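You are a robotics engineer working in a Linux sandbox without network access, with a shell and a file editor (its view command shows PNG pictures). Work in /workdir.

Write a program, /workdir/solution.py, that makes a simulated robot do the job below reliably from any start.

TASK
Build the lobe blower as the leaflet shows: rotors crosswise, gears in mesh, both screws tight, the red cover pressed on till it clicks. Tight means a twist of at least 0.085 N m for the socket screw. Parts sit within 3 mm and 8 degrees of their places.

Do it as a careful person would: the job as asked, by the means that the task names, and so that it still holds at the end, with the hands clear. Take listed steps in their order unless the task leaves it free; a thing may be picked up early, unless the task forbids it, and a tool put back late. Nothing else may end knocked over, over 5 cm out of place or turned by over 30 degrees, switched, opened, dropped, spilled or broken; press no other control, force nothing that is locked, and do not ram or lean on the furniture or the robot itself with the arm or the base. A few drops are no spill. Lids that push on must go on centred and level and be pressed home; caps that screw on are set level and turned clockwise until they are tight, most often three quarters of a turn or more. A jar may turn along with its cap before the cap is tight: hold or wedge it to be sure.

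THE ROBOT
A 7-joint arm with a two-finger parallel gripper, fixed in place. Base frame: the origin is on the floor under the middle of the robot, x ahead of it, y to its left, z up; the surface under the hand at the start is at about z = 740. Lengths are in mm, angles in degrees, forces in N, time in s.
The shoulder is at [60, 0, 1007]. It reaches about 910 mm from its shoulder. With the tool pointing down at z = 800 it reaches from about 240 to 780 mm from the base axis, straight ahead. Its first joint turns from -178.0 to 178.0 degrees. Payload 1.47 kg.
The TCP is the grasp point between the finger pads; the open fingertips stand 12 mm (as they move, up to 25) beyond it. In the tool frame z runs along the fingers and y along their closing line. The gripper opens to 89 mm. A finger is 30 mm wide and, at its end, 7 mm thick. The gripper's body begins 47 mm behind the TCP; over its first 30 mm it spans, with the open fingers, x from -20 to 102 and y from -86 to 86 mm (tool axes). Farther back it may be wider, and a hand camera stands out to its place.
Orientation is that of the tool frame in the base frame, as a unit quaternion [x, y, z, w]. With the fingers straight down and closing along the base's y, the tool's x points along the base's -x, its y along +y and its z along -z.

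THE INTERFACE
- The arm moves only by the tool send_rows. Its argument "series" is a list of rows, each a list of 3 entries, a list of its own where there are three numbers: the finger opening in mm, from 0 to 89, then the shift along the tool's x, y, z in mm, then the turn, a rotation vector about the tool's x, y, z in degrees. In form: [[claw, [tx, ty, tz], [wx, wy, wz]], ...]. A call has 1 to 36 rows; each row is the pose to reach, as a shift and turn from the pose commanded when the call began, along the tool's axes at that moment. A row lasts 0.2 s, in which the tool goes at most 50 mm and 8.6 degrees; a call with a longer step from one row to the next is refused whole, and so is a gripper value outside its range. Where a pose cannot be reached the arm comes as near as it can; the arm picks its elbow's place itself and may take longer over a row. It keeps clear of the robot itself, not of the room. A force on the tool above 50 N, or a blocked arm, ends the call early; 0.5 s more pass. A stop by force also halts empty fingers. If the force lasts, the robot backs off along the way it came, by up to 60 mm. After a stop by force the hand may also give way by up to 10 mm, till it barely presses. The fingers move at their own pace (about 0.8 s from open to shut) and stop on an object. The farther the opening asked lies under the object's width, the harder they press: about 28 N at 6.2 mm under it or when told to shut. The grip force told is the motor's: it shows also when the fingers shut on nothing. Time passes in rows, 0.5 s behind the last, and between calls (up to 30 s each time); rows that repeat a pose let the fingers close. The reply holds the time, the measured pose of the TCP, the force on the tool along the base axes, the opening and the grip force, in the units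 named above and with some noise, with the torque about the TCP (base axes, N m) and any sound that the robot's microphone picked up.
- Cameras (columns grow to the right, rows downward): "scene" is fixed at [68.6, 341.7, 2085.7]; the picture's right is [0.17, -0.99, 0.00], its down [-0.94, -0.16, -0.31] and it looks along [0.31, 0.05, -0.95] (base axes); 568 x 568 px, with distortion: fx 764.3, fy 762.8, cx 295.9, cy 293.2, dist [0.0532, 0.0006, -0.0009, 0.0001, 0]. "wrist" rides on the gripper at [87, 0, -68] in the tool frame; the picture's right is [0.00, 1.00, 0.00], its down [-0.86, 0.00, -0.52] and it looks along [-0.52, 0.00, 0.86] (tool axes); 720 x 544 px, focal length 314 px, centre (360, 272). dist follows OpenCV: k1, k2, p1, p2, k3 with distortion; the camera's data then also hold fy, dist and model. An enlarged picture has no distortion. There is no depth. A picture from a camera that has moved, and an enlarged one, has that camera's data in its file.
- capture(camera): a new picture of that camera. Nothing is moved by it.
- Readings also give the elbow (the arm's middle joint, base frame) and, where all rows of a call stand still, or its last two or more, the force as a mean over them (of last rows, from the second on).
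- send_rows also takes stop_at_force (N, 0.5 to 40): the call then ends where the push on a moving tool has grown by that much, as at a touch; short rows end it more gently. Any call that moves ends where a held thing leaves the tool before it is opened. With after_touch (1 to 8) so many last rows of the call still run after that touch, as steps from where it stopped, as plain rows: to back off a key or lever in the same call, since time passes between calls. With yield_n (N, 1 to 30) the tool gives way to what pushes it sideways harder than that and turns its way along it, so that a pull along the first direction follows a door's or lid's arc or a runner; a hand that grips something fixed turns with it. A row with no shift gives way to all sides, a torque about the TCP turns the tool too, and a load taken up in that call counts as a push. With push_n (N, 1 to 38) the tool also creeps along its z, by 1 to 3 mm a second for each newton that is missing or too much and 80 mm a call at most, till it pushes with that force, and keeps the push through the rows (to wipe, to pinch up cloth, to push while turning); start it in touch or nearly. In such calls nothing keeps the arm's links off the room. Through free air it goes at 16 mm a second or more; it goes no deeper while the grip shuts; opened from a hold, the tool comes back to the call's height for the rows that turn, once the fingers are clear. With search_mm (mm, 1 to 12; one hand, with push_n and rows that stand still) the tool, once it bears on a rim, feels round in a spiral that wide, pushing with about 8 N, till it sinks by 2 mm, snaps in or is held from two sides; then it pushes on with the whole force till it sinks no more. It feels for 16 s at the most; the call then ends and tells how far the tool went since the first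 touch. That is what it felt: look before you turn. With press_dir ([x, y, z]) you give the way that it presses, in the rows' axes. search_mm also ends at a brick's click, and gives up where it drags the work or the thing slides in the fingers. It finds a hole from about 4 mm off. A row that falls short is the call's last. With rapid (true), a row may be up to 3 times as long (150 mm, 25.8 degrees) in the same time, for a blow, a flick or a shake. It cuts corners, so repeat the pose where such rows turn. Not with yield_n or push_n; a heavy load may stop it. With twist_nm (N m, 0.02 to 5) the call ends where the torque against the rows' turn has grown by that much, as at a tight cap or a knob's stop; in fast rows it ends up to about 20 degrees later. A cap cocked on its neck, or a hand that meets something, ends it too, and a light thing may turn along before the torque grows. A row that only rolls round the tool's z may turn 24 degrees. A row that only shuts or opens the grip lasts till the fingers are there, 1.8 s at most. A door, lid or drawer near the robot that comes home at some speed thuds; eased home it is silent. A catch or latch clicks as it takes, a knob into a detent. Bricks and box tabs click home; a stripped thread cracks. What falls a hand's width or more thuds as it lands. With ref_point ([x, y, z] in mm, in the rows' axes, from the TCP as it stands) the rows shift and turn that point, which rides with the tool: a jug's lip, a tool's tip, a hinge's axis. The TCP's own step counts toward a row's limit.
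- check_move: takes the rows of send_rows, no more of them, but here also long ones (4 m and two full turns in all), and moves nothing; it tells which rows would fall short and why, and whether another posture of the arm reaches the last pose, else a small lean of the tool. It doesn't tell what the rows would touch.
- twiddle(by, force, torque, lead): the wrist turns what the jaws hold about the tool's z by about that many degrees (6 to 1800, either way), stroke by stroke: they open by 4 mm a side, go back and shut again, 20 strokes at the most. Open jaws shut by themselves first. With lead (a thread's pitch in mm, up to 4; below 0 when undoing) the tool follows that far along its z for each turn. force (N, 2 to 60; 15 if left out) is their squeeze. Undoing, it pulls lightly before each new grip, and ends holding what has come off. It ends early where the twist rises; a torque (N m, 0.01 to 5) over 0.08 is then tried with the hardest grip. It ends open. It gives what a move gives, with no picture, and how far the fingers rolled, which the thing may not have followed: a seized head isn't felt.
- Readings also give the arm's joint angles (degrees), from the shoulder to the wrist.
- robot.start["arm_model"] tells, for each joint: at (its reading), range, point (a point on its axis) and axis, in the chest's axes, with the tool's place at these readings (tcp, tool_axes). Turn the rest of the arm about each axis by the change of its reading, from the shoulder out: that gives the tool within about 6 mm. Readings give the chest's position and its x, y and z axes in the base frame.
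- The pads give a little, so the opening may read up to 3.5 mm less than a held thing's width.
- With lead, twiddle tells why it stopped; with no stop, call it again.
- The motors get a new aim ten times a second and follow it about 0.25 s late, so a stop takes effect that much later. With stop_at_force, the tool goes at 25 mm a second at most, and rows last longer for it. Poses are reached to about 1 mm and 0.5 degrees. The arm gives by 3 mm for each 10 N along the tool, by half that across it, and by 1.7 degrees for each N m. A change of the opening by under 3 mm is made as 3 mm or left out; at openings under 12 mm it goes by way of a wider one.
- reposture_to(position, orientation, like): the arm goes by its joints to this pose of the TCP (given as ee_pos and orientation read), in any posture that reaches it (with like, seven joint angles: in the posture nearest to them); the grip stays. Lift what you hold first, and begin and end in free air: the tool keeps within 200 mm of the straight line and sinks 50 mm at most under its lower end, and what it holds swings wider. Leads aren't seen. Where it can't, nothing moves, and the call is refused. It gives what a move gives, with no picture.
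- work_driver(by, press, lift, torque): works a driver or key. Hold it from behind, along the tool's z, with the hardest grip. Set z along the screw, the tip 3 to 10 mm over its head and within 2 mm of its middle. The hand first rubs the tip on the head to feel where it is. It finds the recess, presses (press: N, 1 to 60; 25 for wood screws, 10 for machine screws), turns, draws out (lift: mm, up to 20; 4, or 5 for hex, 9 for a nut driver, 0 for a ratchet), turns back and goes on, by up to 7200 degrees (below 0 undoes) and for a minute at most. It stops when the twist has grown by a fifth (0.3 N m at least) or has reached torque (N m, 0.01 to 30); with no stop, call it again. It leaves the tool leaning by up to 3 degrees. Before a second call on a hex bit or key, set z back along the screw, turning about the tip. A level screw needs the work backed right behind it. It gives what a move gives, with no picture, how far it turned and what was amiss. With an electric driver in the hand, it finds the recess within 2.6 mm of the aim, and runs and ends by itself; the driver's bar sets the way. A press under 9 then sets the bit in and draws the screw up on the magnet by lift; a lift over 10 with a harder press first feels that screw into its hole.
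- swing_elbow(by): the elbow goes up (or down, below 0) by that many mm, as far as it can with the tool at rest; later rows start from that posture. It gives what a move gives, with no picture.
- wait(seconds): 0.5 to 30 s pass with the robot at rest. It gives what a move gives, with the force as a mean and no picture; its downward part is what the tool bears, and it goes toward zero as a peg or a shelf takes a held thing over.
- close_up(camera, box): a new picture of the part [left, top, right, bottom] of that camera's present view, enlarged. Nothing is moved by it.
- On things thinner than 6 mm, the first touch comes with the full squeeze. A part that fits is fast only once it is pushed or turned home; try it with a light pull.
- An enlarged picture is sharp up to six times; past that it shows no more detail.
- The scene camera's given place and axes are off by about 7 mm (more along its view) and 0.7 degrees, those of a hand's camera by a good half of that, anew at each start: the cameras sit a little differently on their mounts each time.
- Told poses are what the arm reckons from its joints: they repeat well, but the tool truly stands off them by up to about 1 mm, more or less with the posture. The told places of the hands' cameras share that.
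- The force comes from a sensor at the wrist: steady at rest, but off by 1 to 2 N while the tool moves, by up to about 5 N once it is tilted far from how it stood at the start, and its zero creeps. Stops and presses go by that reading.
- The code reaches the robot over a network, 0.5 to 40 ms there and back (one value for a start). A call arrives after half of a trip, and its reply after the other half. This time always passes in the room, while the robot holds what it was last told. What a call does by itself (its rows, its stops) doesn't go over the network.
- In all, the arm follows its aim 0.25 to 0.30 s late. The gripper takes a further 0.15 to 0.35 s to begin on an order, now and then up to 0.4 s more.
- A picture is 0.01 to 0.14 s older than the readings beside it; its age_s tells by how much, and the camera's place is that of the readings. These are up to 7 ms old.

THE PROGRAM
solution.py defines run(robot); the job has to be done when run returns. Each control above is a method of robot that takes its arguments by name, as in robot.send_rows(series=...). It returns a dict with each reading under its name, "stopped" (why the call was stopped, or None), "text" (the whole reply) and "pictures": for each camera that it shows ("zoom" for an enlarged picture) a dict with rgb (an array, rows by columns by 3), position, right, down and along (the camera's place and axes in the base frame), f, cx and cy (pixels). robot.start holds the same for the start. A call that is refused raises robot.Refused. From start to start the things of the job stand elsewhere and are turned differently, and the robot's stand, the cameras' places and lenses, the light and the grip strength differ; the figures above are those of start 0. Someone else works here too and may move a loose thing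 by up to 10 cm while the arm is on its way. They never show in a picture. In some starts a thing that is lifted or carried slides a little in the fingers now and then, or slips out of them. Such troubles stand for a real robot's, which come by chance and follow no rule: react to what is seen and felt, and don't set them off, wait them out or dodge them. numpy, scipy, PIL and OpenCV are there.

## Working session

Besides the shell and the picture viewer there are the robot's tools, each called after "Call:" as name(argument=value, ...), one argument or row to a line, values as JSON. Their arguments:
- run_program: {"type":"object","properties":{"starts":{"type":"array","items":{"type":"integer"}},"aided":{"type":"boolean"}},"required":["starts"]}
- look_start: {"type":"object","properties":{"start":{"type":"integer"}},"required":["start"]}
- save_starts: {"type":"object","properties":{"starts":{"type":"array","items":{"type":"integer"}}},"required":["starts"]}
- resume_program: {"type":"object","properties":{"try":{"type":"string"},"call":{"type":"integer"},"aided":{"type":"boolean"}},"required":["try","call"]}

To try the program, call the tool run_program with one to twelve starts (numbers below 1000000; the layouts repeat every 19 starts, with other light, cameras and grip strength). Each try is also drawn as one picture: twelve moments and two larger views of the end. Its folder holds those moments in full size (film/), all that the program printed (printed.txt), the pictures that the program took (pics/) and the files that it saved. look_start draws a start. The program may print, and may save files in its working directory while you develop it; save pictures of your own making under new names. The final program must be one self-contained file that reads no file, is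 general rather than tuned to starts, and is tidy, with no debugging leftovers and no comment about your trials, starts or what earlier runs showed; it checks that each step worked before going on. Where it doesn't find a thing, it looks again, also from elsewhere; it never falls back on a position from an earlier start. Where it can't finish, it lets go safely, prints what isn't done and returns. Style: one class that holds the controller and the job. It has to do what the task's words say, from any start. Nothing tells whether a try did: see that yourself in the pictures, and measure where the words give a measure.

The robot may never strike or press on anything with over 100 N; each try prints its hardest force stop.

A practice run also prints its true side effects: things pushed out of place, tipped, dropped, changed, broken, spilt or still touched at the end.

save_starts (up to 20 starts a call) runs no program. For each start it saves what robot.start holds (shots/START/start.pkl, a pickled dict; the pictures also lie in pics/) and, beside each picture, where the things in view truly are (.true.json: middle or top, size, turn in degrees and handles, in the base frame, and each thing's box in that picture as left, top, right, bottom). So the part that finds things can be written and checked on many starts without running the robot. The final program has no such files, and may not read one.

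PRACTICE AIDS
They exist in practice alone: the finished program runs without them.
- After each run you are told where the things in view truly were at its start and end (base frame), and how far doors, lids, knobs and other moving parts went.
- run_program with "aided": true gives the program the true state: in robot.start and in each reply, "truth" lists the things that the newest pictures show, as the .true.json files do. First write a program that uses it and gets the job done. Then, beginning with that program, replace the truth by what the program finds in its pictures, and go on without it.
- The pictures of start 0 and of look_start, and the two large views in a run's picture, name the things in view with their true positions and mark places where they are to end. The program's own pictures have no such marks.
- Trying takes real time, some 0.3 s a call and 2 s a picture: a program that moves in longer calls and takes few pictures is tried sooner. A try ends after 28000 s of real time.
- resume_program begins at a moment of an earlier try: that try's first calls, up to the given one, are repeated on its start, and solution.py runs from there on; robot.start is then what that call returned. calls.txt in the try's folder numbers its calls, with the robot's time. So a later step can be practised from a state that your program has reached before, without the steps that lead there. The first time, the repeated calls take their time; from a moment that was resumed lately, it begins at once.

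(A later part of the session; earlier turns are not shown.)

```bash
cd /workdir && ls -la . src dev && cat dev/build.sh && cat src/a_geom.py
```

```text
.:
total 76
drwxr-xr-x  8 agent agent  4096 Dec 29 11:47 .
drwxr-xr-x 22 root  root   4096 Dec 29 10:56 ..
drwxr-xr-x  2 agent agent  4096 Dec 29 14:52 dev
drwxr-xr-x  2 agent agent  4096 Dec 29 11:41 pics
drwxr-xr-x 32 agent agent  4096 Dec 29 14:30 runs
drwxr-xr-x 21 agent agent  4096 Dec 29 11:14 shots
-rw-r--r--  1 agent agent 42998 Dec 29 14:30 solution.py
drwxr-xr-x  2 agent agent  4096 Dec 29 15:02 src
drwxr-xr-x  3 agent agent  4096 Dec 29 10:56 start0

dev:
total 148
drwxr-xr-x 2 agent agent 4096 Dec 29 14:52 .
drwxr-xr-x 8 agent agent 4096 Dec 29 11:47 ..
-rw-r--r-- 1 agent agent 2429 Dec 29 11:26 ba.py
-rwxr-xr-x 1 agent agent  241 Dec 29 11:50 build.sh
-rw-r--r-- 1 agent agent 2070 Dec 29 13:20 dbg.py
-rw-r--r-- 1 agent agent 1116 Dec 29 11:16 e1.py
-rw-r--r-- 1 agent agent 1499 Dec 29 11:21 e2.py
-rw-r--r-- 1 agent agent 1613 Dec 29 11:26 e3.py
-rw-r--r-- 1 agent agent 1227 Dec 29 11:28 e4.py
-rw-r--r-- 1 agent agent  936 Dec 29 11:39 e5.py
-rw-r--r-- 1 agent agent  278 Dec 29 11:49 eye5.pkl
-rw-r--r-- 1 agent agent 1139 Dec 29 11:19 kin_t.py
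-rw-r--r-- 1 agent agent 4151 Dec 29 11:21 lib0.py
-rw-r--r-- 1 agent agent 2391 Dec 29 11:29 meas.py
-rw-r--r-- 1 agent agent  954 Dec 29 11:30 meas2.py
-rw-r--r-- 1 agent agent  434 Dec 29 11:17 mont.py
-rw-r--r-- 1 agent agent 2449 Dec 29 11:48 off.py
-rw-r--r-- 1 agent agent 1776 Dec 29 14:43 s0.py
-rw-r--r-- 1 agent agent  178 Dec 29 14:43 s1.py
-rw-r--r-- 1 agent agent  818 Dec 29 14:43 s2.py
-rw-r--r-- 1 agent agent  668 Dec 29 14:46 s3.py
-rw-r--r-- 1 agent agent 1425 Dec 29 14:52 s4.py
-rw-r--r-- 1 agent agent 1076 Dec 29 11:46 t1.py
-rw-r--r-- 1 agent agent  928 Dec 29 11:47 t2.py
-rw-r--r-- 1 agent agent  905 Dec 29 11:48 t3.py
-rw-r--r-- 1 agent agent 1577 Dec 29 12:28 t4.py
-rw-r--r-- 1 agent agent 1416 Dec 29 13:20 t5.py
-rw-r--r-- 1 agent agent 2782 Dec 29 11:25 v0.py
-rw-r--r-- 1 agent agent 1265 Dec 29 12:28 x1.py
-rw-r--r-- 1 agent agent 1094 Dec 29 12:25 x2.py
-rw-r--r-- 1 agent agent  575 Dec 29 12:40 x3.py
-rw-r--r-- 1 agent agent 1093 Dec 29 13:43 x4.py
-rw-r--r-- 1 agent agent 1003 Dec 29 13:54 x5.py
-rw-r--r-- 1 agent agent  711 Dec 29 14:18 x6.py
-rw-r--r-- 1 agent agent  611 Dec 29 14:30 x7.py
-rw-r--r-- 1 agent agent 3934 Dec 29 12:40 xlib.py

src:
total 80
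drwxr-xr-x 2 agent agent  4096 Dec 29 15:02 .
drwxr-xr-x 8 agent agent  4096 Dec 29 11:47 ..
-rw-r--r-- 1 agent agent  9462 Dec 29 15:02 a_geom.py
-rw-r--r-- 1 agent agent  5135 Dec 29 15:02 b_models.py
-rw-r--r-- 1 agent agent 10177 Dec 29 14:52 c_vision.py
-rw-r--r-- 1 agent agent 11362 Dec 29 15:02 d_search.py
-rw-r--r-- 1 agent agent 15575 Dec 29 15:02 e_class.py
-rw-r--r-- 1 agent agent 11224 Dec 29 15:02 f_look.py
#!/bin/bash
cd /workdir; cat src/a_geom.py src/b_models.py src/c_vision.py $(ls src/d_*.py 2>/dev/null) src/e_class.py $(ls src/f_*.py src/g_*.py 2>/dev/null) "$@" > solution.py; python3 -c "import ast;ast.parse(open('solution.py').read())"
"""Builds the lobe blower with the arm, its wrist camera and its force sensor.

Lengths are in mm, angles in degrees and forces in N. Poses are 4 x 4 matrices in the robot's base
frame. A part's own frame lies in the middle of its foot, with z up and x along its length.
"""
import re
from functools import lru_cache
from itertools import islice, product
from types import SimpleNamespace

import cv2
import numpy as np
from numpy.linalg import inv, norm
from scipy.ndimage import gaussian_filter1d
from scipy.optimize import least_squares
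from scipy.spatial import cKDTree
from scipy.spatial.transform import Rotation

# ------------------------------------------------------------------------------------ poses

UP = np.array([0.0, 0.0, 1.0])
CRUISE = 105.0  # the hand and its load travel this high over the bench, above every loose part


def frame(shift=(0, 0, 0), turn=(0, 0, 0)):
    """The pose with this place and this rotation vector."""
    pose = np.eye(4)
    pose[:3, :3] = cv2.Rodrigues(np.radians(np.array(turn, float)))[0]
    pose[:3, 3] = shift
    return pose


def flat(x=0.0, y=0.0, z=0.0, yaw=0.0):
    return frame((x, y, z), (0, 0, yaw))


def shifted(pose, by):
    pose = pose.copy()
    pose[:3, 3] += by
    return pose


def moved(pose, points):
    return np.asarray(points, float) @ pose[:3, :3].T + pose[:3, 3]


def turn_of(pose):
    return Rotation.from_matrix(pose[:3, :3]).as_rotvec(degrees=True)


def yaw_of(pose):
    return np.degrees(np.arctan2(pose[1, 0], pose[0, 0]))


def tilt_of(pose):
    return np.degrees(np.arccos(np.clip(pose[2, 2], -1, 1)))


def wrap(angle, period=360):
    return (angle + period / 2) % period - period / 2


def unit(vectors):
    return vectors / np.maximum(norm(vectors, axis=-1, keepdims=True), 1e-9)


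def heading(angle):
    return np.array([np.cos(np.radians(angle)), np.sin(np.radians(angle)), 0.0])


def apart(first, second):
    """Distance and angle between two poses."""
    step = inv(first) @ second
    return norm(step[:3, 3]), norm(turn_of(step))


def offset_of(pose, origin):
    """Shift (mm) and turn (rad) from one pose to another, in base axes."""
    return np.r_[pose[:3, 3] - origin[:3, 3], np.radians(turn_of(pose @ inv(origin)))]


def with_offset(pose, offset):
    turned = frame(turn=np.degrees(offset[3:])) @ pose
    turned[:3, 3] = pose[:3, 3] + offset[:3]
    return turned


def between(first, second, share):
    step = inv(first) @ second
    return first @ frame(step[:3, 3] * share, turn_of(step) * share)


# -------------------------------------------------------------------------------------- arm

SHOULDER = np.array([60.0, 0.0, 1007.0])
UPPER_ARM, FOREARM = 297.67, 351.16
FINGERS_DOWN = frame(turn=(180, 0, 0))
EYE = frame((86.5, 0, -67.9)) @ frame(turn=(0, -31.1, 0)) @ flat(yaw=90)


def posture(tool):
    """Joint angles, elbow and wrist for a tool pose with the elbow up; None if it is out of reach."""
    x, z = tool[:3, 0], tool[:3, 2]
    flange = tool[:3, 3] - 246.8 * z - SHOULDER
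    forearm = unit(flange * (1, 1, 0))
    for _ in range(10):
        offset = unit(forearm - z * (forearm @ z))
        wrist = flange - 76 * offset
        span = np.clip(norm(wrist), 100, UPPER_ARM + FOREARM - 0.01)
        aim = np.degrees(np.arctan2(np.hypot(*wrist[:2]), wrist[2]))
        excess = UPPER_ARM ** 2 - FOREARM ** 2
        upper = aim - np.degrees(np.arccos((span ** 2 + excess) / (2 * UPPER_ARM * span)))
        lower = aim + np.degrees(np.arccos((span ** 2 - excess) / (2 * FOREARM * span))) + 12.75
        swivel = np.degrees(np.arctan2(wrist[1], wrist[0]))
        out = heading(swivel)
        forearm = out * np.sin(np.radians(lower)) + UP * np.cos(np.radians(lower))
    side = np.array([-out[1], out[0], 0])
    joints = np.array([
        swivel, upper - 10.16, 0, lower - upper + 10.16,
        np.degrees(np.arctan2(z @ side, z @ np.cross(side, forearm))),
        np.degrees(np.arccos(np.clip(forearm @ z, -1, 1))),
        np.degrees(np.arctan2(-offset @ tool[:3, 1], offset @ x))])
    if (not 150 < norm(wrist) < UPPER_ARM + FOREARM - 6 or abs(swivel) > 108 or joints[3] > 177
            or abs(joints[4]) > 70 or not 14 < joints[5] < 150 or abs(joints[6]) > 158
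            or offset @ unit(forearm - z * (forearm @ z)) < 0.9999):
        return None
    elbow = UPPER_ARM * (out * np.sin(np.radians(upper)) + UP * np.cos(np.radians(upper)))
    return SimpleNamespace(joints=joints, elbow=SHOULDER + elbow, wrist=SHOULDER + wrist)


def compliance(tool):
    """How far the TCP shifts (mm) and turns (rad) for each N and N mm on it, in base axes."""
    give = np.diag([0, 0, 0.13, 0, 0, 0])
    for pivot, softness in ((SHOULDER, 1.95e-6), (moved(tool, (0, 0, -246.8)), 4.2e-6)):
        lever = np.r_[np.cross(np.eye(3), tool[:3, 3] - pivot).T, np.eye(3)]
        give = give + softness * lever @ lever.T
    return give


def polar(tool):
    """A tool pose as azimuth, radius, height, spin and two angles of lean, seen from the shoulder."""
    x, y = tool[:2, 3] - SHOULDER[:2]
    azimuth = np.degrees(np.arctan2(y, x))
    local = flat(yaw=-azimuth) @ tool @ FINGERS_DOWN
    lean = unit(np.cross(UP, local[:3, 2])) * tilt_of(local)
    spin = yaw_of(frame(turn=-lean) @ local)
    return np.array([azimuth, np.hypot(x, y), tool[2, 3], spin, lean[0], lean[1]])


def from_polar(azimuth, radius, height, spin, lean_x=0.0, lean_y=0.0):
    return (flat(*SHOULDER[:2], 0, azimuth) @ frame((radius, 0, height), (lean_x, lean_y, 0))
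            @ flat(yaw=spin) @ FINGERS_DOWN)


# ----------------------------------------------------------------------------------- solids


def block(half_x, half_y, radius, low, high, x=0.0, y=0.0):
    """An upright prism whose outline is a rectangle with round corners."""
    return (x, y, half_x, half_y, radius, low, high)


def disc(radius, low, high, x=0.0, y=0.0):
    return block(radius, radius, radius, low, high, x, y)


def gap(points, solids):
    """Distance of each point from the nearest solid, negative inside."""
    x, y, half_x, half_y, radius, low, high = np.asarray(solids, float).T
    along = abs(points[..., :1] - x) - half_x + radius
    across = abs(points[..., 1:2] - y) - half_y + radius
    side = (np.hypot(np.maximum(along, 0), np.maximum(across, 0))
            + np.minimum(np.maximum(along, across), 0) - radius)
    end = np.maximum(low - points[..., 2:], points[..., 2:] - high)
    outside = np.hypot(np.maximum(side, 0), np.maximum(end, 0))
    return (outside + np.minimum(np.maximum(side, end), 0)).min(-1)


def outline(solid, step=4.0, arc=9):
    """Points and outward normals round a prism, counter-clockwise."""
    x, y, half_x, half_y, radius = solid[:5]
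    points, normals = [], []
    for quarter, (a, b) in enumerate([(half_x, half_y), (half_y, half_x)] * 2):
        count = int(2 * (b - radius) / step)
        run = ((np.arange(count) + 0.5) / max(count, 1) * 2 - 1) * (b - radius)
        angles = np.r_[np.zeros(count), (np.arange(arc) + 0.5) / arc * np.pi / 2]
        normal = np.c_[np.cos(angles), np.sin(angles), 0 * angles]
        inner = np.c_[np.full(count + arc, a - radius), np.r_[run, np.full(arc, b - radius)], 0 * angles]
        points.append(moved(flat(x, y, 0, 90 * quarter), inner + radius * normal))
        normals.append(moved(flat(yaw=90 * quarter), normal))
    return np.vstack(points), np.vstack(normals)


def skin(solids, step=5.0):
    """Points on the sides and tops of some solids."""
    points = []
    for solid in solids:
        x, y, half_x, half_y, radius, low, high = solid
        rim = outline(solid, step, 2 + int(radius / step))[0]
        points += [rim + z * UP for z in np.linspace(low, high, 2 + int((high - low) / step / 1.5))]
        top = np.array(list(product(x + np.arange(step - half_x, half_x, step * 1.5),
                                    y + np.arange(step - half_y, half_y, step * 1.5), [high])))
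        if len(top):
            points.append(top[gap(top, [solid]) < 0.01])
    return np.vstack(points)


def fingertip(opening):
    """How far the fingertips stand beyond the TCP."""
    return np.sqrt(55 ** 2 - (opening / 2 - 9) ** 2) - 29.9


@lru_cache(maxsize=None)
def hand(opening):
    """The fingers, and with some room to spare their links, the body and the camera, in tool axes."""
    tip, half = fingertip(opening), opening / 2
    reach = np.interp(opening, [8, 22, 58, 89], [53, 59, 72, 82]) + 6
    height = np.interp(opening, [8, 22, 58, 89], [-38, -42, -53, -66]) + 8
    solids = []
    for side in (-1, 1):
        for half_x, inner, outer, low, high in (
                (15.5, half, half + 7, tip - 39, tip),
                (7.5, half + 7, half + 14, tip - 45, tip - 8),
                (16, half, half + 21, -70, tip - 37),
                (16, half, (half + 21 + reach) / 2, -80, (tip - 37 + height) / 2),
                (16, half, reach, -95, height)):
            solids.append(block(half_x, (outer - inner) / 2, 0.5, low, high, 0, side * (inner + outer) / 2))
    return np.array(solids + [
        block(28, 53, 5, -100, -43), block(41, 54, 10, -155, -95), block(17, 30, 3, -123, -77, -46),
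        block(22, 19, 3, -103, -61, 88), block(38, 19, 3, -132, -90, 55), disc(52, -290, -150)])


def corners(solids):
    x, y, half_x, half_y, _, low, high = np.asarray(solids, float).T
    return np.stack([np.c_[x + a * half_x, y + b * half_y, z]
                     for a, b, z in product((-1, 1), (-1, 1), (low, high))], 1)
```

```bash
cd /workdir && cat src/b_models.py src/c_vision.py
```

```text
# ------------------------------------------------------------------------------------ parts

# Weights on the logarithms of red, green and blue that rise by about one from outside an edge to
# inside it. ANY takes an edge of any colour.
RED, BLUE, TEAL = (1.6, -1.6, 0), (-1.3, 0, 1.3), (-3, 3, 0)
BRASS, GREY, DARK, ANY = (0.5, 3, -3.5), (-4, 0, 4), (-0.6, -0.6, -0.6), (0, 0, 0)
ORANGE, NOT_RED, NOT_TEAL = (1.2, 0, -1.2), (-1.6, 1.6, 0), (3, -3, 0)

PITCH = 16.0
DOWEL_HOLES = ((-53, 15), (53, -15))
SCREW_HOLES = ((-53, -15), (53, 15))
AXES = ((-PITCH, 0), (PITCH, 0))


def wall(solid, colour, chamfer=0.5, shape=None):
    """An outer wall, which shows an edge wherever it stands against what lies behind it."""
    points, normals = shape or outline(solid)
    return SimpleNamespace(points=points, normals=normals, low=solid[5], high=solid[6], chamfer=chamfer,
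                           colour=colour)


def mark(solid, colour, shape=None):
    """An edge on the top of a solid that shows from everywhere above it."""
    points, normals = shape or outline(solid, arc=4 if solid[4] < 6 else 9)
    return SimpleNamespace(points=points + solid[6] * UP, normals=normals, colour=colour)


def holes(places, radius, height, colour=DARK):
    return [mark(disc(radius, 0, height, x, y), colour) for x, y in places]


def normals_of(points):
    return unit(np.cross(np.roll(points, -1, 0) - np.roll(points, 1, 0), UP))


def lobes():
    """The rotor's outline: cycloids on the pitch circle, less half a millimetre."""
    roll = (np.arange(64) + 0.5) * np.pi / 32 - np.pi / 4
    outer = 20 * np.exp(1j * roll) + 4 * np.exp(5j * roll)
    inner = 12 * np.exp(1j * roll) - 4 * np.exp(-3j * roll)
    curve = np.where(np.cos(2 * roll) > 0, outer, inner)
    points = np.c_[curve.real, curve.imag, 0 * roll]
    return points - 0.5 * normals_of(points), normals_of(points)


def teeth():
    """Two points on each flank of the gear's 18 teeth."""
    points, normals = [], []
    for tooth, side, (x, y, slope) in product(range(18), (-1, 1), ((15.3, 1.2, 12), (16.5, 0.8, 28))):
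        points.append(moved(flat(yaw=20 * tooth), (x, side * y, 0)))
        normals.append(heading(20 * tooth + side * (90 - slope)))
    return np.array(points), np.array(normals)


def model(solids, walls, marks=(), period=0):
    """A kind of thing; period is the turn after which it looks the same, 0 for a round one."""
    solids = np.array(solids, float)
    box = corners(solids).reshape(-1, 3)
    size = norm(np.ptp(box, axis=0))
    return SimpleNamespace(solids=solids, walls=walls, marks=list(marks), period=period, size=size,
                           height=box[:, 2].max(), points=skin(solids, np.clip(size / 30, 3, 8)))


def rack(half_x, half_y, height):
    body, flange = block(half_x, half_y, 0.5, 0, height), block(half_x + 10, half_y, 0.5, 0, 6)
    return model([body, flange], [wall(body, GREY, 0), wall(flange, GREY, 0)], period=180)


def models():
    slab, pad = block(80, 50, 10, 0, 25), block(64.7, 28.7, 9, 0, 25)
    casing, plate, boss = block(65, 29, 9, 0, 37), block(65, 29, 9, 0, 10), block(35.5, 19.5, 19.5, 10, 18)
    bearing, dowel, cover = disc(11, 0, 15), disc(4, 0, 72), block(39, 23, 23, 0, 38)
    shank, head, hub = disc(3, 0, 55), disc(5, 55, 61), disc(10, 9, 17)
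    lobe, shaft = disc(11.5, 11.5, 47.5, 12), disc(5, 47.5, 72)
    bit, sleeve, handle = disc(2.7, 0, 81), disc(5.5, 81, 100), block(36.5, 7, 4.1, 100, 114)
    card = block(215, 162, 1, -2, 0)
    return {
        "base": model(
            [slab, block(8, 71, 1, 4, 21)], [wall(slab, TEAL, 0.7)],
            [mark(pad, NOT_TEAL)] + holes(AXES, 11.22, 24.45) + holes(DOWEL_HOLES, 4.2, 24.45)
            + holes(SCREW_HOLES, 3.2, 24.45), 180),
        "bearing": model(
            [bearing], [wall(bearing, ANY, 0.8)], holes([(0, 0)], 9.15, 14.8, RED) + holes([(0, 0)], 7.15, 14.8, NOT_RED)),
        "dowel": model([dowel], [wall(dowel, ANY, 1.2)]),
        "casing": model([casing], [wall(casing, BLUE, 0.7)], holes(DOWEL_HOLES + SCREW_HOLES, 4.3, 36.5), 180),
        "rotor": model(
            [lobe, disc(11.5, 11.5, 47.5, -12), block(12, 7.5, 0.5, 11.5, 47.5), disc(5, 0, 91)],
            [wall(lobe, DARK, 0.5, lobes()), wall(shaft, ANY, 0)], period=180),
        "head plate": model(
            [plate, boss], [wall(plate, GREY, 0.7)], holes(DOWEL_HOLES, 4.3, 9.5) + holes(SCREW_HOLES, 3.4, 9.5), 180),
        "screw": model([shank, head], [wall(shank, DARK, 0.5), wall(head, DARK, 0.5)]),
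        "gear": model(
            [disc(17.4, 0, 9), hub], [],
            [mark(disc(17.4, 0, 9), BRASS, teeth()), mark(disc(9.8, 0, 16.8), ANY),
             mark(block(5.3, 3.75, 2, 0, 16.6), DARK, outline(block(5.3, 3.75, 2, 0, 0), 0.8, 1))], 180),
        "cover": model([cover], [wall(cover, RED, 0.7)], period=180),
        "dowel rack": rack(110, 28, 17),
        "screw rack": rack(75, 20, 32),
        "key": model([bit, sleeve, handle], [wall(bit, DARK, 0.4), wall(sleeve, ORANGE, 2), wall(handle, ORANGE, 4)], period=180),
        "leaflet": model([card], [wall(card, GREY, 0)], period=180),
    }


MODELS = models()


# ----------------------------------------------------------------------------------- vision

LENS = SimpleNamespace(focal=313.5, centre=np.array([360.0, 272.0]), size=np.array([720.0, 544.0]))
TAN = np.array([0.14, -0.24, 5.2])


def hues(log):
    """The logarithms of red to green, of blue to green, and of green."""
    return np.stack([log[..., 0] - log[..., 1], log[..., 2] - log[..., 1], log[..., 1]], -1)


def make_view(picture, tool, hidden=()):
    """A wrist picture with the tool's pose; hidden lists the posed solids that may stand in the way."""
    log = np.log(picture["rgb"].astype(np.float32) + 20)
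    colours = hues(log[::4, ::4]).reshape(-1, 3)
    tan = colours[((colours > (0.02, -0.55, 4.3)) & (colours < (0.35, -0.1, 9))).all(1)]
    return SimpleNamespace(log=log, focal=picture["f"], centre=np.array([picture["cx"], picture["cy"]]) - 0.5,
                           tool=tool, hidden=list(hidden), bench=np.median(tan, axis=0) if len(tan) > 1200 else TAN)


def project(view, camera, points):
    """Pixels of points for a camera at this pose in the points' own frame."""
    local = (points - camera[:3, 3]) @ camera[:3, :3]
    return local[..., :2] / np.maximum(local[..., 2:], 1e-3) * view.focal + view.centre


def sample(image, pixels):
    """The picture's values at a 2-d array of pixels; NaN outside it."""
    pixels = np.clip(pixels, -9, 9999).astype(np.float32)
    return cv2.remap(image, pixels, None, cv2.INTER_LINEAR, borderMode=cv2.BORDER_CONSTANT,
                     borderValue=(np.nan,) * 4)


def wall_edges(side, eye):
    """Points, tangents and outward directions of a wall's silhouette as seen from eye."""
    points, normals, cut = side.points, side.normals, side.chamfer
    profile = [(cut, side.low), (0, side.low + cut), (0, side.high - cut), (cut, side.high)]
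    faces = [(0, -1), (1, -1), (1, 0), (1, 1), (0, 1)]
    found = []
    for (inset, z), below, above in zip(profile, faces, faces[1:]):
        rim = points - inset * normals + z * UP
        first, second = (normals * out + UP * up for out, up in (below, above))
        keep = (((eye - rim) * first).sum(1) > 0) != (((eye - rim) * second).sum(1) > 0)
        found.append((rim[keep], np.cross(UP, normals[keep]), (first + second)[keep]))
    facing = ((eye - points) * normals).sum(1)
    heights = np.linspace(side.low + cut + 1, side.high - cut - 1, 2 + int((side.high - side.low) / 3))
    for index in np.nonzero(facing * np.roll(facing, 1) < 0)[0]:
        share = facing[index] / (facing[index] - facing[index - 1])
        point = points[index] + share * (points[index - 1] - points[index])
        normal = normals[index] + share * (normals[index - 1] - normals[index])
        found.append((point + heights[:, None] * UP, np.tile(UP, (len(heights), 1)),
                      np.tile(normal, (len(heights), 1))))
    return [np.vstack(column) for column in zip(*found)]


def in_sight(points, eye, hidden, margin):
    """Which points have a free line to the eye past the posed solids."""
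    free = np.ones(len(points), bool)
    ray = eye - points
    length = norm(ray, axis=1)[:, None]
    for pose, solids in hidden:
        box = moved(pose, corners(solids).reshape(-1, 3))
        middle, radius = box.mean(0), norm(box - box.mean(0), axis=1).max()
        closest = ((middle - points) * ray).sum(1)[:, None] / length
        near = free & (norm(points + ray * closest / length - middle, axis=1) < radius + margin)
        if near.any():
            steps = np.linspace(np.maximum(closest[near, 0] - radius, 0),
                                np.clip(closest[near, 0] + radius, 0, length[near, 0] - 25), 40).T
            line = points[near, None] + (ray / length)[near, None] * steps[..., None]
            free[near] = gap(moved(inv(pose), line), solids).min(1) > margin
    return free


def edges_of(kind, pose, camera, hidden=()):
    """The edges of a thing that a camera can see: points, outward normals and colours, in its own frame."""
    shape, eye = MODELS[kind], moved(inv(pose), camera[:3, 3])
    found = [(*wall_edges(side, eye), side.colour) for side in shape.walls]
    found += [(line.points, np.cross(UP, line.normals), line.normals, line.colour)
              for line in shape.marks if eye[2] > line.points[0, 2] + 0.25 * norm(eye)]
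    if not found:
        return SimpleNamespace(points=np.zeros((0, 3)), normals=np.zeros((0, 3)), colours=np.zeros((0, 3)))
    points, tangents, outward = (np.vstack([part[k] for part in found]) for k in range(3))
    colours = np.vstack([np.tile(part[3], (len(part[0]), 1)) for part in found])
    normals = unit(np.cross(tangents, eye - points))
    normals *= np.sign((normals * outward).sum(1))[:, None]
    keep = in_sight(points + 0.7 * normals, eye, [(np.eye(4), shape.solids)], -0.9)
    keep[keep] = in_sight(moved(pose, points[keep]), camera[:3, 3], hidden, 0.6)
    return SimpleNamespace(points=points[keep], normals=normals[keep], colours=colours[keep])


def contrast(step, colours):
    """How well steps in log colour, from outside to inside, suit the edges' colours."""
    return np.where(colours.any(-1), (step * colours).sum(-1), 2.5 * norm(step, axis=-1))


def match(view, eye, kind, pose, shifts, depth):
    """How well a thing's edges suit the picture (1 at best) and what share of them it shows, at some shifts."""
    camera = view.tool @ eye
    edges = edges_of(kind, pose, camera, view.hidden)
    if len(edges.points) < 8:
        return np.zeros(len(shifts)), np.zeros(len(shifts))
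    every = slice(None, None, 1 + len(edges.points) // 120)
    inside, outside = (
        sample(view.log, project(view, camera, moved(pose, (edges.points + way * edges.normals)[every])
                                 + shifts[:, None])) for way in (-depth, depth))
    score = np.clip(contrast(inside - outside, edges.colours[every]), -0.5, 1)
    return np.nan_to_num(score).mean(1), np.isfinite(score).mean(1)


def trace(view, eye, kind, pose, reach):
    """Finds each edge of a thing in the picture, up to reach mm from where the pose puts it."""
    camera = view.tool @ eye
    edges = edges_of(kind, pose, camera, view.hidden)
    if len(edges.points) < 8:
        return None
    local = inv(pose) @ camera
    start = project(view, local, edges.points)
    across = np.cross(edges.normals, unit(local[:3, 3] - edges.points))
    along = unit(project(view, local, edges.points + 0.05 * across) - start)
    normal = np.c_[along[:, 1], -along[:, 0]]
    scale = ((project(view, local, edges.points + 0.05 * edges.normals) - start) * normal).sum(1) / 0.05
    normal, scale = normal * np.sign(scale)[:, None], np.maximum(abs(scale), 1e-3)
    span = np.ceil(min(reach * np.median(scale), 60)) + 4
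    steps = np.arange(-span, span + 0.1, 0.5)
    line = start[:, None] + steps[:, None] * normal[:, None]
    profile = sum(sample(view.log, line + side * along[:, None]) for side in (-1, 0, 1)) / 3
    slope = contrast(-9 * gaussian_filter1d(profile, 2.4, axis=1, order=1, mode="nearest"), edges.colours[:, None])
    seen = np.isfinite(slope).all(1)
    if seen.sum() < 8:
        return None
    slope = np.nan_to_num(slope)
    peak = (slope[:, 1:-1] >= slope[:, :-2]) & (slope[:, 1:-1] >= slope[:, 2:])
    merit = peak * np.sqrt(np.maximum(slope[:, 1:-1], 0)) * np.exp(-(steps[1:-1] / span) ** 2)
    best, rows = merit.argmax(1) + 1, np.arange(len(start))
    before, top, after = (slope[rows, best + k] for k in (-1, 0, 1))
    offset = steps[best] + 0.25 * (before - after) / np.minimum(before - 2 * top + after, -1e-6)
    weight = np.clip(top * 2.5, 0, 1) * (merit.max(1) > 0)
    return SimpleNamespace(view=view, points=edges.points[seen], pixels=(start + offset[:, None] * normal)[seen],
                           normals=(normal / scale[:, None])[seen], weights=weight[seen])


def misses(traced, eye, pose):
    """How far, in mm, the traced edges lie from where a pose puts them."""
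    pixels = project(traced.view, inv(pose) @ traced.view.tool @ eye, traced.points)
    return ((pixels - traced.pixels) * traced.normals).sum(1)


def soften(residuals, scale):
    """Residuals whose squares sum to a loss that gives little weight to those beyond scale."""
    return np.sign(residuals) * np.sqrt(np.log1p((residuals / scale) ** 2))


def fit(views, eye, kind, pose, spread, reaches=(3, 1.5, 0.7), pivot=np.eye(4)):
    """Fits a thing's pose to its edges, and tells the share of them that agree.

    spread tells how far it may well lie from the given pose, as shifts and turns in the frame pivot of
    the thing."""
    spread, change, traces = np.array(spread, float), np.zeros(6), []

    def posed(change):
        return pose @ pivot @ frame(*(change * spread).reshape(2, 3)) @ inv(pivot)

    for reach in reaches:
        traces = [t for t in (trace(view, eye, kind, posed(change), reach) for view in views) if t]
        if not traces:
            return pose, 0.0
        change = least_squares(lambda c: np.concatenate(
            [c] + [t.weights * soften(misses(t, eye, posed(c)), 0.3 * reach) for t in traces]), change,
            max_nfev=12).x
    agree = [(abs(misses(t, eye, posed(change))) < 0.4) & (t.weights > 0.4) for t in traces]
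    return posed(change), np.concatenate(agree).mean()


def fit_eye(views, eye, pose):
    """Fits the camera's mount and the base's pose together to views of the base from several sides."""
    spread, change = np.array([5, 5, 5, 0.5, 0.5, 0.5, 20, 20, 5, 0.1, 0.1, 5]), np.zeros(12)
    poses = [fit([view], eye, "base", pose, (8, 8, 4, 0.5, 0.5, 3), (8, 5, 3, 1.5, 0.7))[0] for view in views]
    traces = [t for t in (trace(view, eye, "base", own, 0.7) for view, own in zip(views, poses)) if t]

    def posed(change):
        mount, place = (change * spread).reshape(2, 2, 3)
        return eye @ frame(*mount), pose @ frame(*place)

    for scale in (5, 1, 0.4):
        change = least_squares(lambda c: np.concatenate(
            [c] + [t.weights * soften(misses(t, *posed(c)), scale) for t in traces]), change, max_nfev=20).x
    errors = np.concatenate([abs(misses(t, *posed(change))) for t in traces] or [[np.inf]])
    return (*posed(change), np.median(errors))
```

```bash
cd /workdir && cat src/d_search.py
```

```text
# ----------------------------------------------------------------------------------- search

# The height at which a standing thing shows its colour best, and that colour against the bench's:
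# the logarithms of red to green, of blue to green, and of green.
LOOKS = {
    "bench": (0, (0, 0, 0)),
    "leaflet": (1, (-0.1, 0.2, 0.05)),
    "base": (24, (-0.42, 0.2, 0)),
    "dowel rack": (16, (-0.12, 0.19, 0.3)),
    "screw rack": (31, (-0.12, 0.19, 0.3)),
    "key": (112, (0.3, -0.25, -0.05)),
    "casing": (36, (-0.51, 0.62, -0.2)),
    "cover": (37, (0.92, 0.13, -0.7)),
    "head plate": (9, (-0.12, 0.23, 0.15)),
    "rotor": (45, (-0.12, 0.26, -0.7)),
    "gear": (8, (0.08, -0.3, -0.35)),
    "bearing": (14, (0.08, 0.19, -0.2)),
    "dowel": (60, (-0.1, 0.2, -0.1)),
    "screw": (50, (-0.12, 0.26, -1.0)),
}
STANDS = {"leaflet": frame((0, 0, 134), (55, 0, 0)), "key": flat(z=5), "dowel": flat(z=5), "screw": flat(z=5)}
LYING = {}
BENCH = ((-100, 1000), (-800, 1000))


def likeness(views, eye, kind, points):
    """How much the pictures agree, from 0 to 1, that a grid of points has the colour of a kind."""
    colour, total, weights = np.array(LOOKS[kind][1]), 0.0, 1e-13
    width = np.array([1, 1, 0]) * (0.07 + 0.3 * norm(colour[:2])) + (0, 0, 0.55)
    for view in views:
        camera = view.tool @ eye
        seen = hues(sample(view.log, project(view, camera, points))) - view.bench
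        tint = np.exp(-(((seen - colour) / width) ** 2).sum(-1))
        weight = np.isfinite(tint) / ((points - camera[:3, 3]) ** 2).sum(-1) ** 2
        total, weights = total + np.nan_to_num(tint) * weight, weights + weight
    return total / weights


def stencil(kind, rest, height, step):
    """Points that should show a thing's colour and points round them that shouldn't, as it rests on the bench."""
    if kind == "leaflet":
        card = moved(rest, list(product(np.arange(-255, 256, 10), np.arange(-155, 50, 40), [0]))).round(3)
        inside = abs(card[:, 0]) < 215
        return card[inside], np.vstack([card[~inside], card[card[:, 2] < 9] - (0, 18, 0)])
    ticks = np.arange(-MODELS[kind].size - 12, MODELS[kind].size + 12, step / 2)
    plane = np.stack(np.meshgrid(ticks, ticks, [height]), -1)[:, :, 0]
    inside = gap(moved(inv(rest), plane), MODELS[kind].solids) < 0
    away = cv2.distanceTransform((~inside).astype(np.uint8), cv2.DIST_L2, 3) * step / 2
    return plane[inside], plane[(away > step) & (away < 3 * step + 3)]


def patches(views, eye, kind, rest, height, table, area):
    """Poses within an area, likeliest first, at which a patch has a kind's colour and shape.

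    rest is how the thing lies on the bench, and height how far over the bench it is looked for."""
    shape = MODELS[kind]
    step = 8 if kind == "leaflet" else np.clip(shape.size / 40, 2, 5)
    grid = np.stack(np.meshgrid(*(np.arange(*span, step) for span in area), [table], indexing="ij"), -1)[:, :, 0]
    inside, ring = stencil(kind, rest, height, step)
    points = np.vstack([inside, ring])
    weights = np.r_[np.full(len(inside), 1 / len(inside)), np.full(len(ring), -1 / len(ring))]
    layers = {z: likeness(views, eye, kind, grid + z * UP).astype(np.float32) for z in np.unique(points[:, 2])}
    half = int(norm(points[:, :2], axis=1).max() / step) + 1
    yaws = np.arange(0, max(shape.period, 1) if tilt_of(rest) < 1 else 360, np.clip(900 / shape.size, 3, 15))
    scores = np.zeros((len(yaws), *grid.shape[:2]), np.float32)
    for (score, yaw), (z, layer) in product(zip(scores, yaws), layers.items()):
        kernel, level = np.zeros((2 * half + 1, 2 * half + 1)), points[:, 2] == z
        cells = (moved(flat(yaw=yaw), points[level])[:, :2] / step).round().astype(int) + half
        np.add.at(kernel, tuple(cells.T), weights[level])
        score += cv2.filter2D(layer, -1, kernel, borderType=cv2.BORDER_REPLICATE)
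    best = scores.max(0)
    peaks = np.argwhere((best == cv2.dilate(best, np.ones((9, 9)))) & (best > 0.05))
    return sorted(((best[i, j], flat(*grid[i, j], yaws[scores[:, i, j].argmax()]) @ rest) for i, j in peaks),
                  key=lambda patch: -patch[0])


def align(views, eye, kind, pose, reach, turns=(0,), step=None):
    """The pose nearby, shifted on the level and turned, at which the edges suit the pictures best, and how well."""
    step = step or reach / 5
    ticks = np.arange(-reach, reach + step / 2, step)
    shifts = np.array(list(product(ticks, ticks, [0])))
    weights = np.array([norm((view.tool @ eye)[:3, 3] - pose[:3, 3]) ** -4 for view in views])
    best = (-1.0, pose)
    for turn in turns:
        turned = with_offset(pose, np.r_[np.zeros(5), np.radians(turn)])
        total, seen = np.tensordot(weights, [match(view, eye, kind, turned, shifts, max(0.7 * step, 0.4))
                                             for view in views], 1)
        scores = total / np.maximum(seen, 0.6 * weights.max())
        best = max(best, (scores.max(), shifted(turned, shifts[scores.argmax()])), key=lambda found: found[0])
    return best


def overlap(kind, pose, other):
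    """Whether a thing at a pose would stand where another does, as seen from above."""
    first, second = moved(pose, MODELS[kind].points), moved(other.pose, MODELS[other.kind].points)
    hulls = [cv2.convexHull(points[:, :2].astype(np.float32)) for points in (first, second)]
    return cv2.intersectConvexConvex(*hulls)[0] > 0.4 * min(map(cv2.contourArea, hulls))


def candidates(views, eye, kind, table, area, others, rest=None, count=5):
    """Things of a kind that the pictures show within an area and clear of the others, best first."""
    standing = rest is None
    rest = STANDS.get(kind, np.eye(4)) if standing else rest
    height = LOOKS[kind][0] if standing else np.median(moved(rest, MODELS[kind].points)[:, 2])
    shape, found = MODELS[kind], []
    for likely, pose in patches(views, eye, kind, rest, height, table, area):
        if len(found) >= count:
            break
        rim = moved(pose, MODELS[kind].points)
        rim = (rim[rim[:, 2] < rim[:, 2].min() + 3] * (1, 1, 0) + table * UP)[::4]
        around = np.array([rim + 45 * heading(angle) for angle in range(0, 360, 45)])
        if (any(overlap(kind, pose, other) for other in others + found)
                or likeness(views, eye, "bench", around).max(0).mean() < 0.3):
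            continue
        reach = np.clip(shape.size / 15, 7, 35)
        turn = np.clip(600 / shape.size, 2, 7) * (shape.period > 0 or not standing)
        for share in (1, 0.35):
            score, pose = align(views, eye, kind, pose, reach * share, np.unique(np.arange(-2, 3) * turn * share))
        found.append(SimpleNamespace(kind=kind, pose=pose, merit=score * np.sqrt(likely), score=score, likely=likely))
    return sorted(found, key=lambda thing: -thing.merit)


def pins(views, eye, kind, rack):
    """Dowels or screws that stand along the middle of a rack, best first."""
    length, found = MODELS[rack.kind].solids[0, 2], []
    tries = [align(views, eye, kind, rack.pose @ flat(x) @ STANDS[kind], 6) for x in np.arange(10 - length, length, 10)]
    for score, pose in sorted(tries, key=lambda attempt: -attempt[0]):
        if all(apart(pose, other.pose)[0] > 15 for other in found):
            found.append(SimpleNamespace(kind=kind, pose=pose, merit=score / 2))
    return found


def out_side(views, eye, pose):
    """1 if the base's OUT label, which has more ink than IN, lies on its +y side, else -1."""
    label = np.stack(np.meshgrid(np.arange(-9.5, 9.6, 0.25), np.arange(37, 45, 0.25), [25]), -1)[:, :, 0]
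    votes = []
    for view in views:
        ink = [sample(view.log, project(view, inv(pose) @ view.tool @ eye, label * (1, side, 1)))[..., 1]
               for side in (1, -1)]
        shares = [(patch < np.percentile(patch, 85) - 0.35).mean() for patch in ink]
        votes.append(shares[0] - shares[1] if np.isfinite(ink).all() else 0)
    return 1 if np.sign(votes).sum() >= 0 else -1


# ------------------------------------------------------------------------------------- plan

STOCK = {"leaflet": 1, "base": 1, "dowel rack": 1, "screw rack": 1, "key": 1, "dowel": 2, "screw": 2, "casing": 1,
         "cover": 1, "head plate": 1, "rotor": 2, "gear": 2, "bearing": 4}
RACKS = {"dowel": "dowel rack", "screw": "screw rack", "key": "screw rack"}
ANY_TURN, BOTH_WAYS = range(0, 360, 15), (0, 180)
LEANS = (0, 7, 14, 21, 28, 35, 42, 50)


def grasps(turns, width, low, fit_lean, places=(0,), leans=LEANS, corner=8):
    """Ways to hold a part where it is this wide, with the fingertips' lower corner this far above its foot.

    Those that lean by more than fit_lean only serve to bring the part nearer or to stand it up."""
    found = []
    for x, turn, lean in product(places, turns, sorted({side * lean for lean in leans for side in (-1, 1)})):
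        slope, aside = np.radians(lean), np.clip(lean / 2, -corner, corner)
        tips = flat(x, 0, low + 15 * abs(np.sin(slope)), turn) @ frame((-aside * np.cos(slope), 0, 0), (0, lean, 0))
        found.append(SimpleNamespace(grip=inv(tips @ FINGERS_DOWN @ flat(z=-fingertip(width))), width=width,
                                     lean=abs(lean), fits=abs(lean) <= fit_lean))
    return found


GRASPS = {
    "bearing": grasps(ANY_TURN, 22, 7, 7, leans=LEANS[:2]) + grasps(ANY_TURN, 22, 3, -1),
    "dowel": grasps(ANY_TURN, 8, 42, 50),
    "casing": (grasps(BOTH_WAYS, 58, 12, 21) + grasps(BOTH_WAYS, 58, 6, -1, (-25, 25), LEANS[2:])
               + grasps((90, 270), 30, 23, -1, (-50, 50), (42, 50), 15)),
    "rotor": grasps(ANY_TURN, 10, 58, 35),
    "head plate": (grasps(BOTH_WAYS, 58, 2, 7) + grasps(BOTH_WAYS, 58, 2, -1, (-20, 20), LEANS[1:])
                   + grasps((90, 270), 71, 11, -1, corner=13)),
    "screw": grasps(ANY_TURN, 10, 52, 50),
    "gear": grasps(ANY_TURN, 20, 10, 7, corner=11),
    "cover": grasps(BOTH_WAYS, 46, 18, 21) + grasps((90, 270), 78, 14, -1),
    "key": grasps(BOTH_WAYS, 14, 97, 50),
}


def step(kind, place, foot, gates, turn=0, let_go=None, push=7, tips=None, twist=0):
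    """Where a part goes on the base, with the heights of its foot.

    gates: heights at which it has to find a hole or a pin; let_go: where the fingers leave it; push: the
    force that it may take in the fingers; tips: the opening with which the fingertips press it home;
    twist: the turn that is tried when it sticks."""
    return SimpleNamespace(kind=kind, seat=flat(*place, foot, turn), gates=gates, push=push, tips=tips,
                           twist=twist, let_go=foot if let_go is None else let_go)


LOWER_WORKS = (
    [step("bearing", axis, 10, (25,), let_go=19.5, push=15, tips=0) for axis in AXES]
    + [step("dowel", hole, 10, (25,), push=22, tips=0) for hole in DOWEL_HOLES]
    + [step("casing", (0, 0), 25, (82,), twist=1, push=9)]
    + [step("rotor", axis, 13, (51, 25), turn, twist=3) for axis, turn in zip(AXES, (0, 90))]
    + [step("head plate", (0, 0), 62, (104, 85, 81), twist=1, push=9)])
SCREWS = [step("screw", hole, 17, (72,), let_go=22.5) for hole in SCREW_HOLES]
UPPER_WORKS = (
    [step("bearing", axis, 72, (104, 86), let_go=77, push=12, tips=13) for axis in AXES]
    + [step("gear", axis, 87, (104, 96), turn, twist=6) for axis, turn in zip(AXES, (0, 90))]
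    + [step("cover", (0, 0), 72, (104, 80), twist=2, push=15, tips=0)])
TIGHT = 150.0  # N mm; the screws need 85
```

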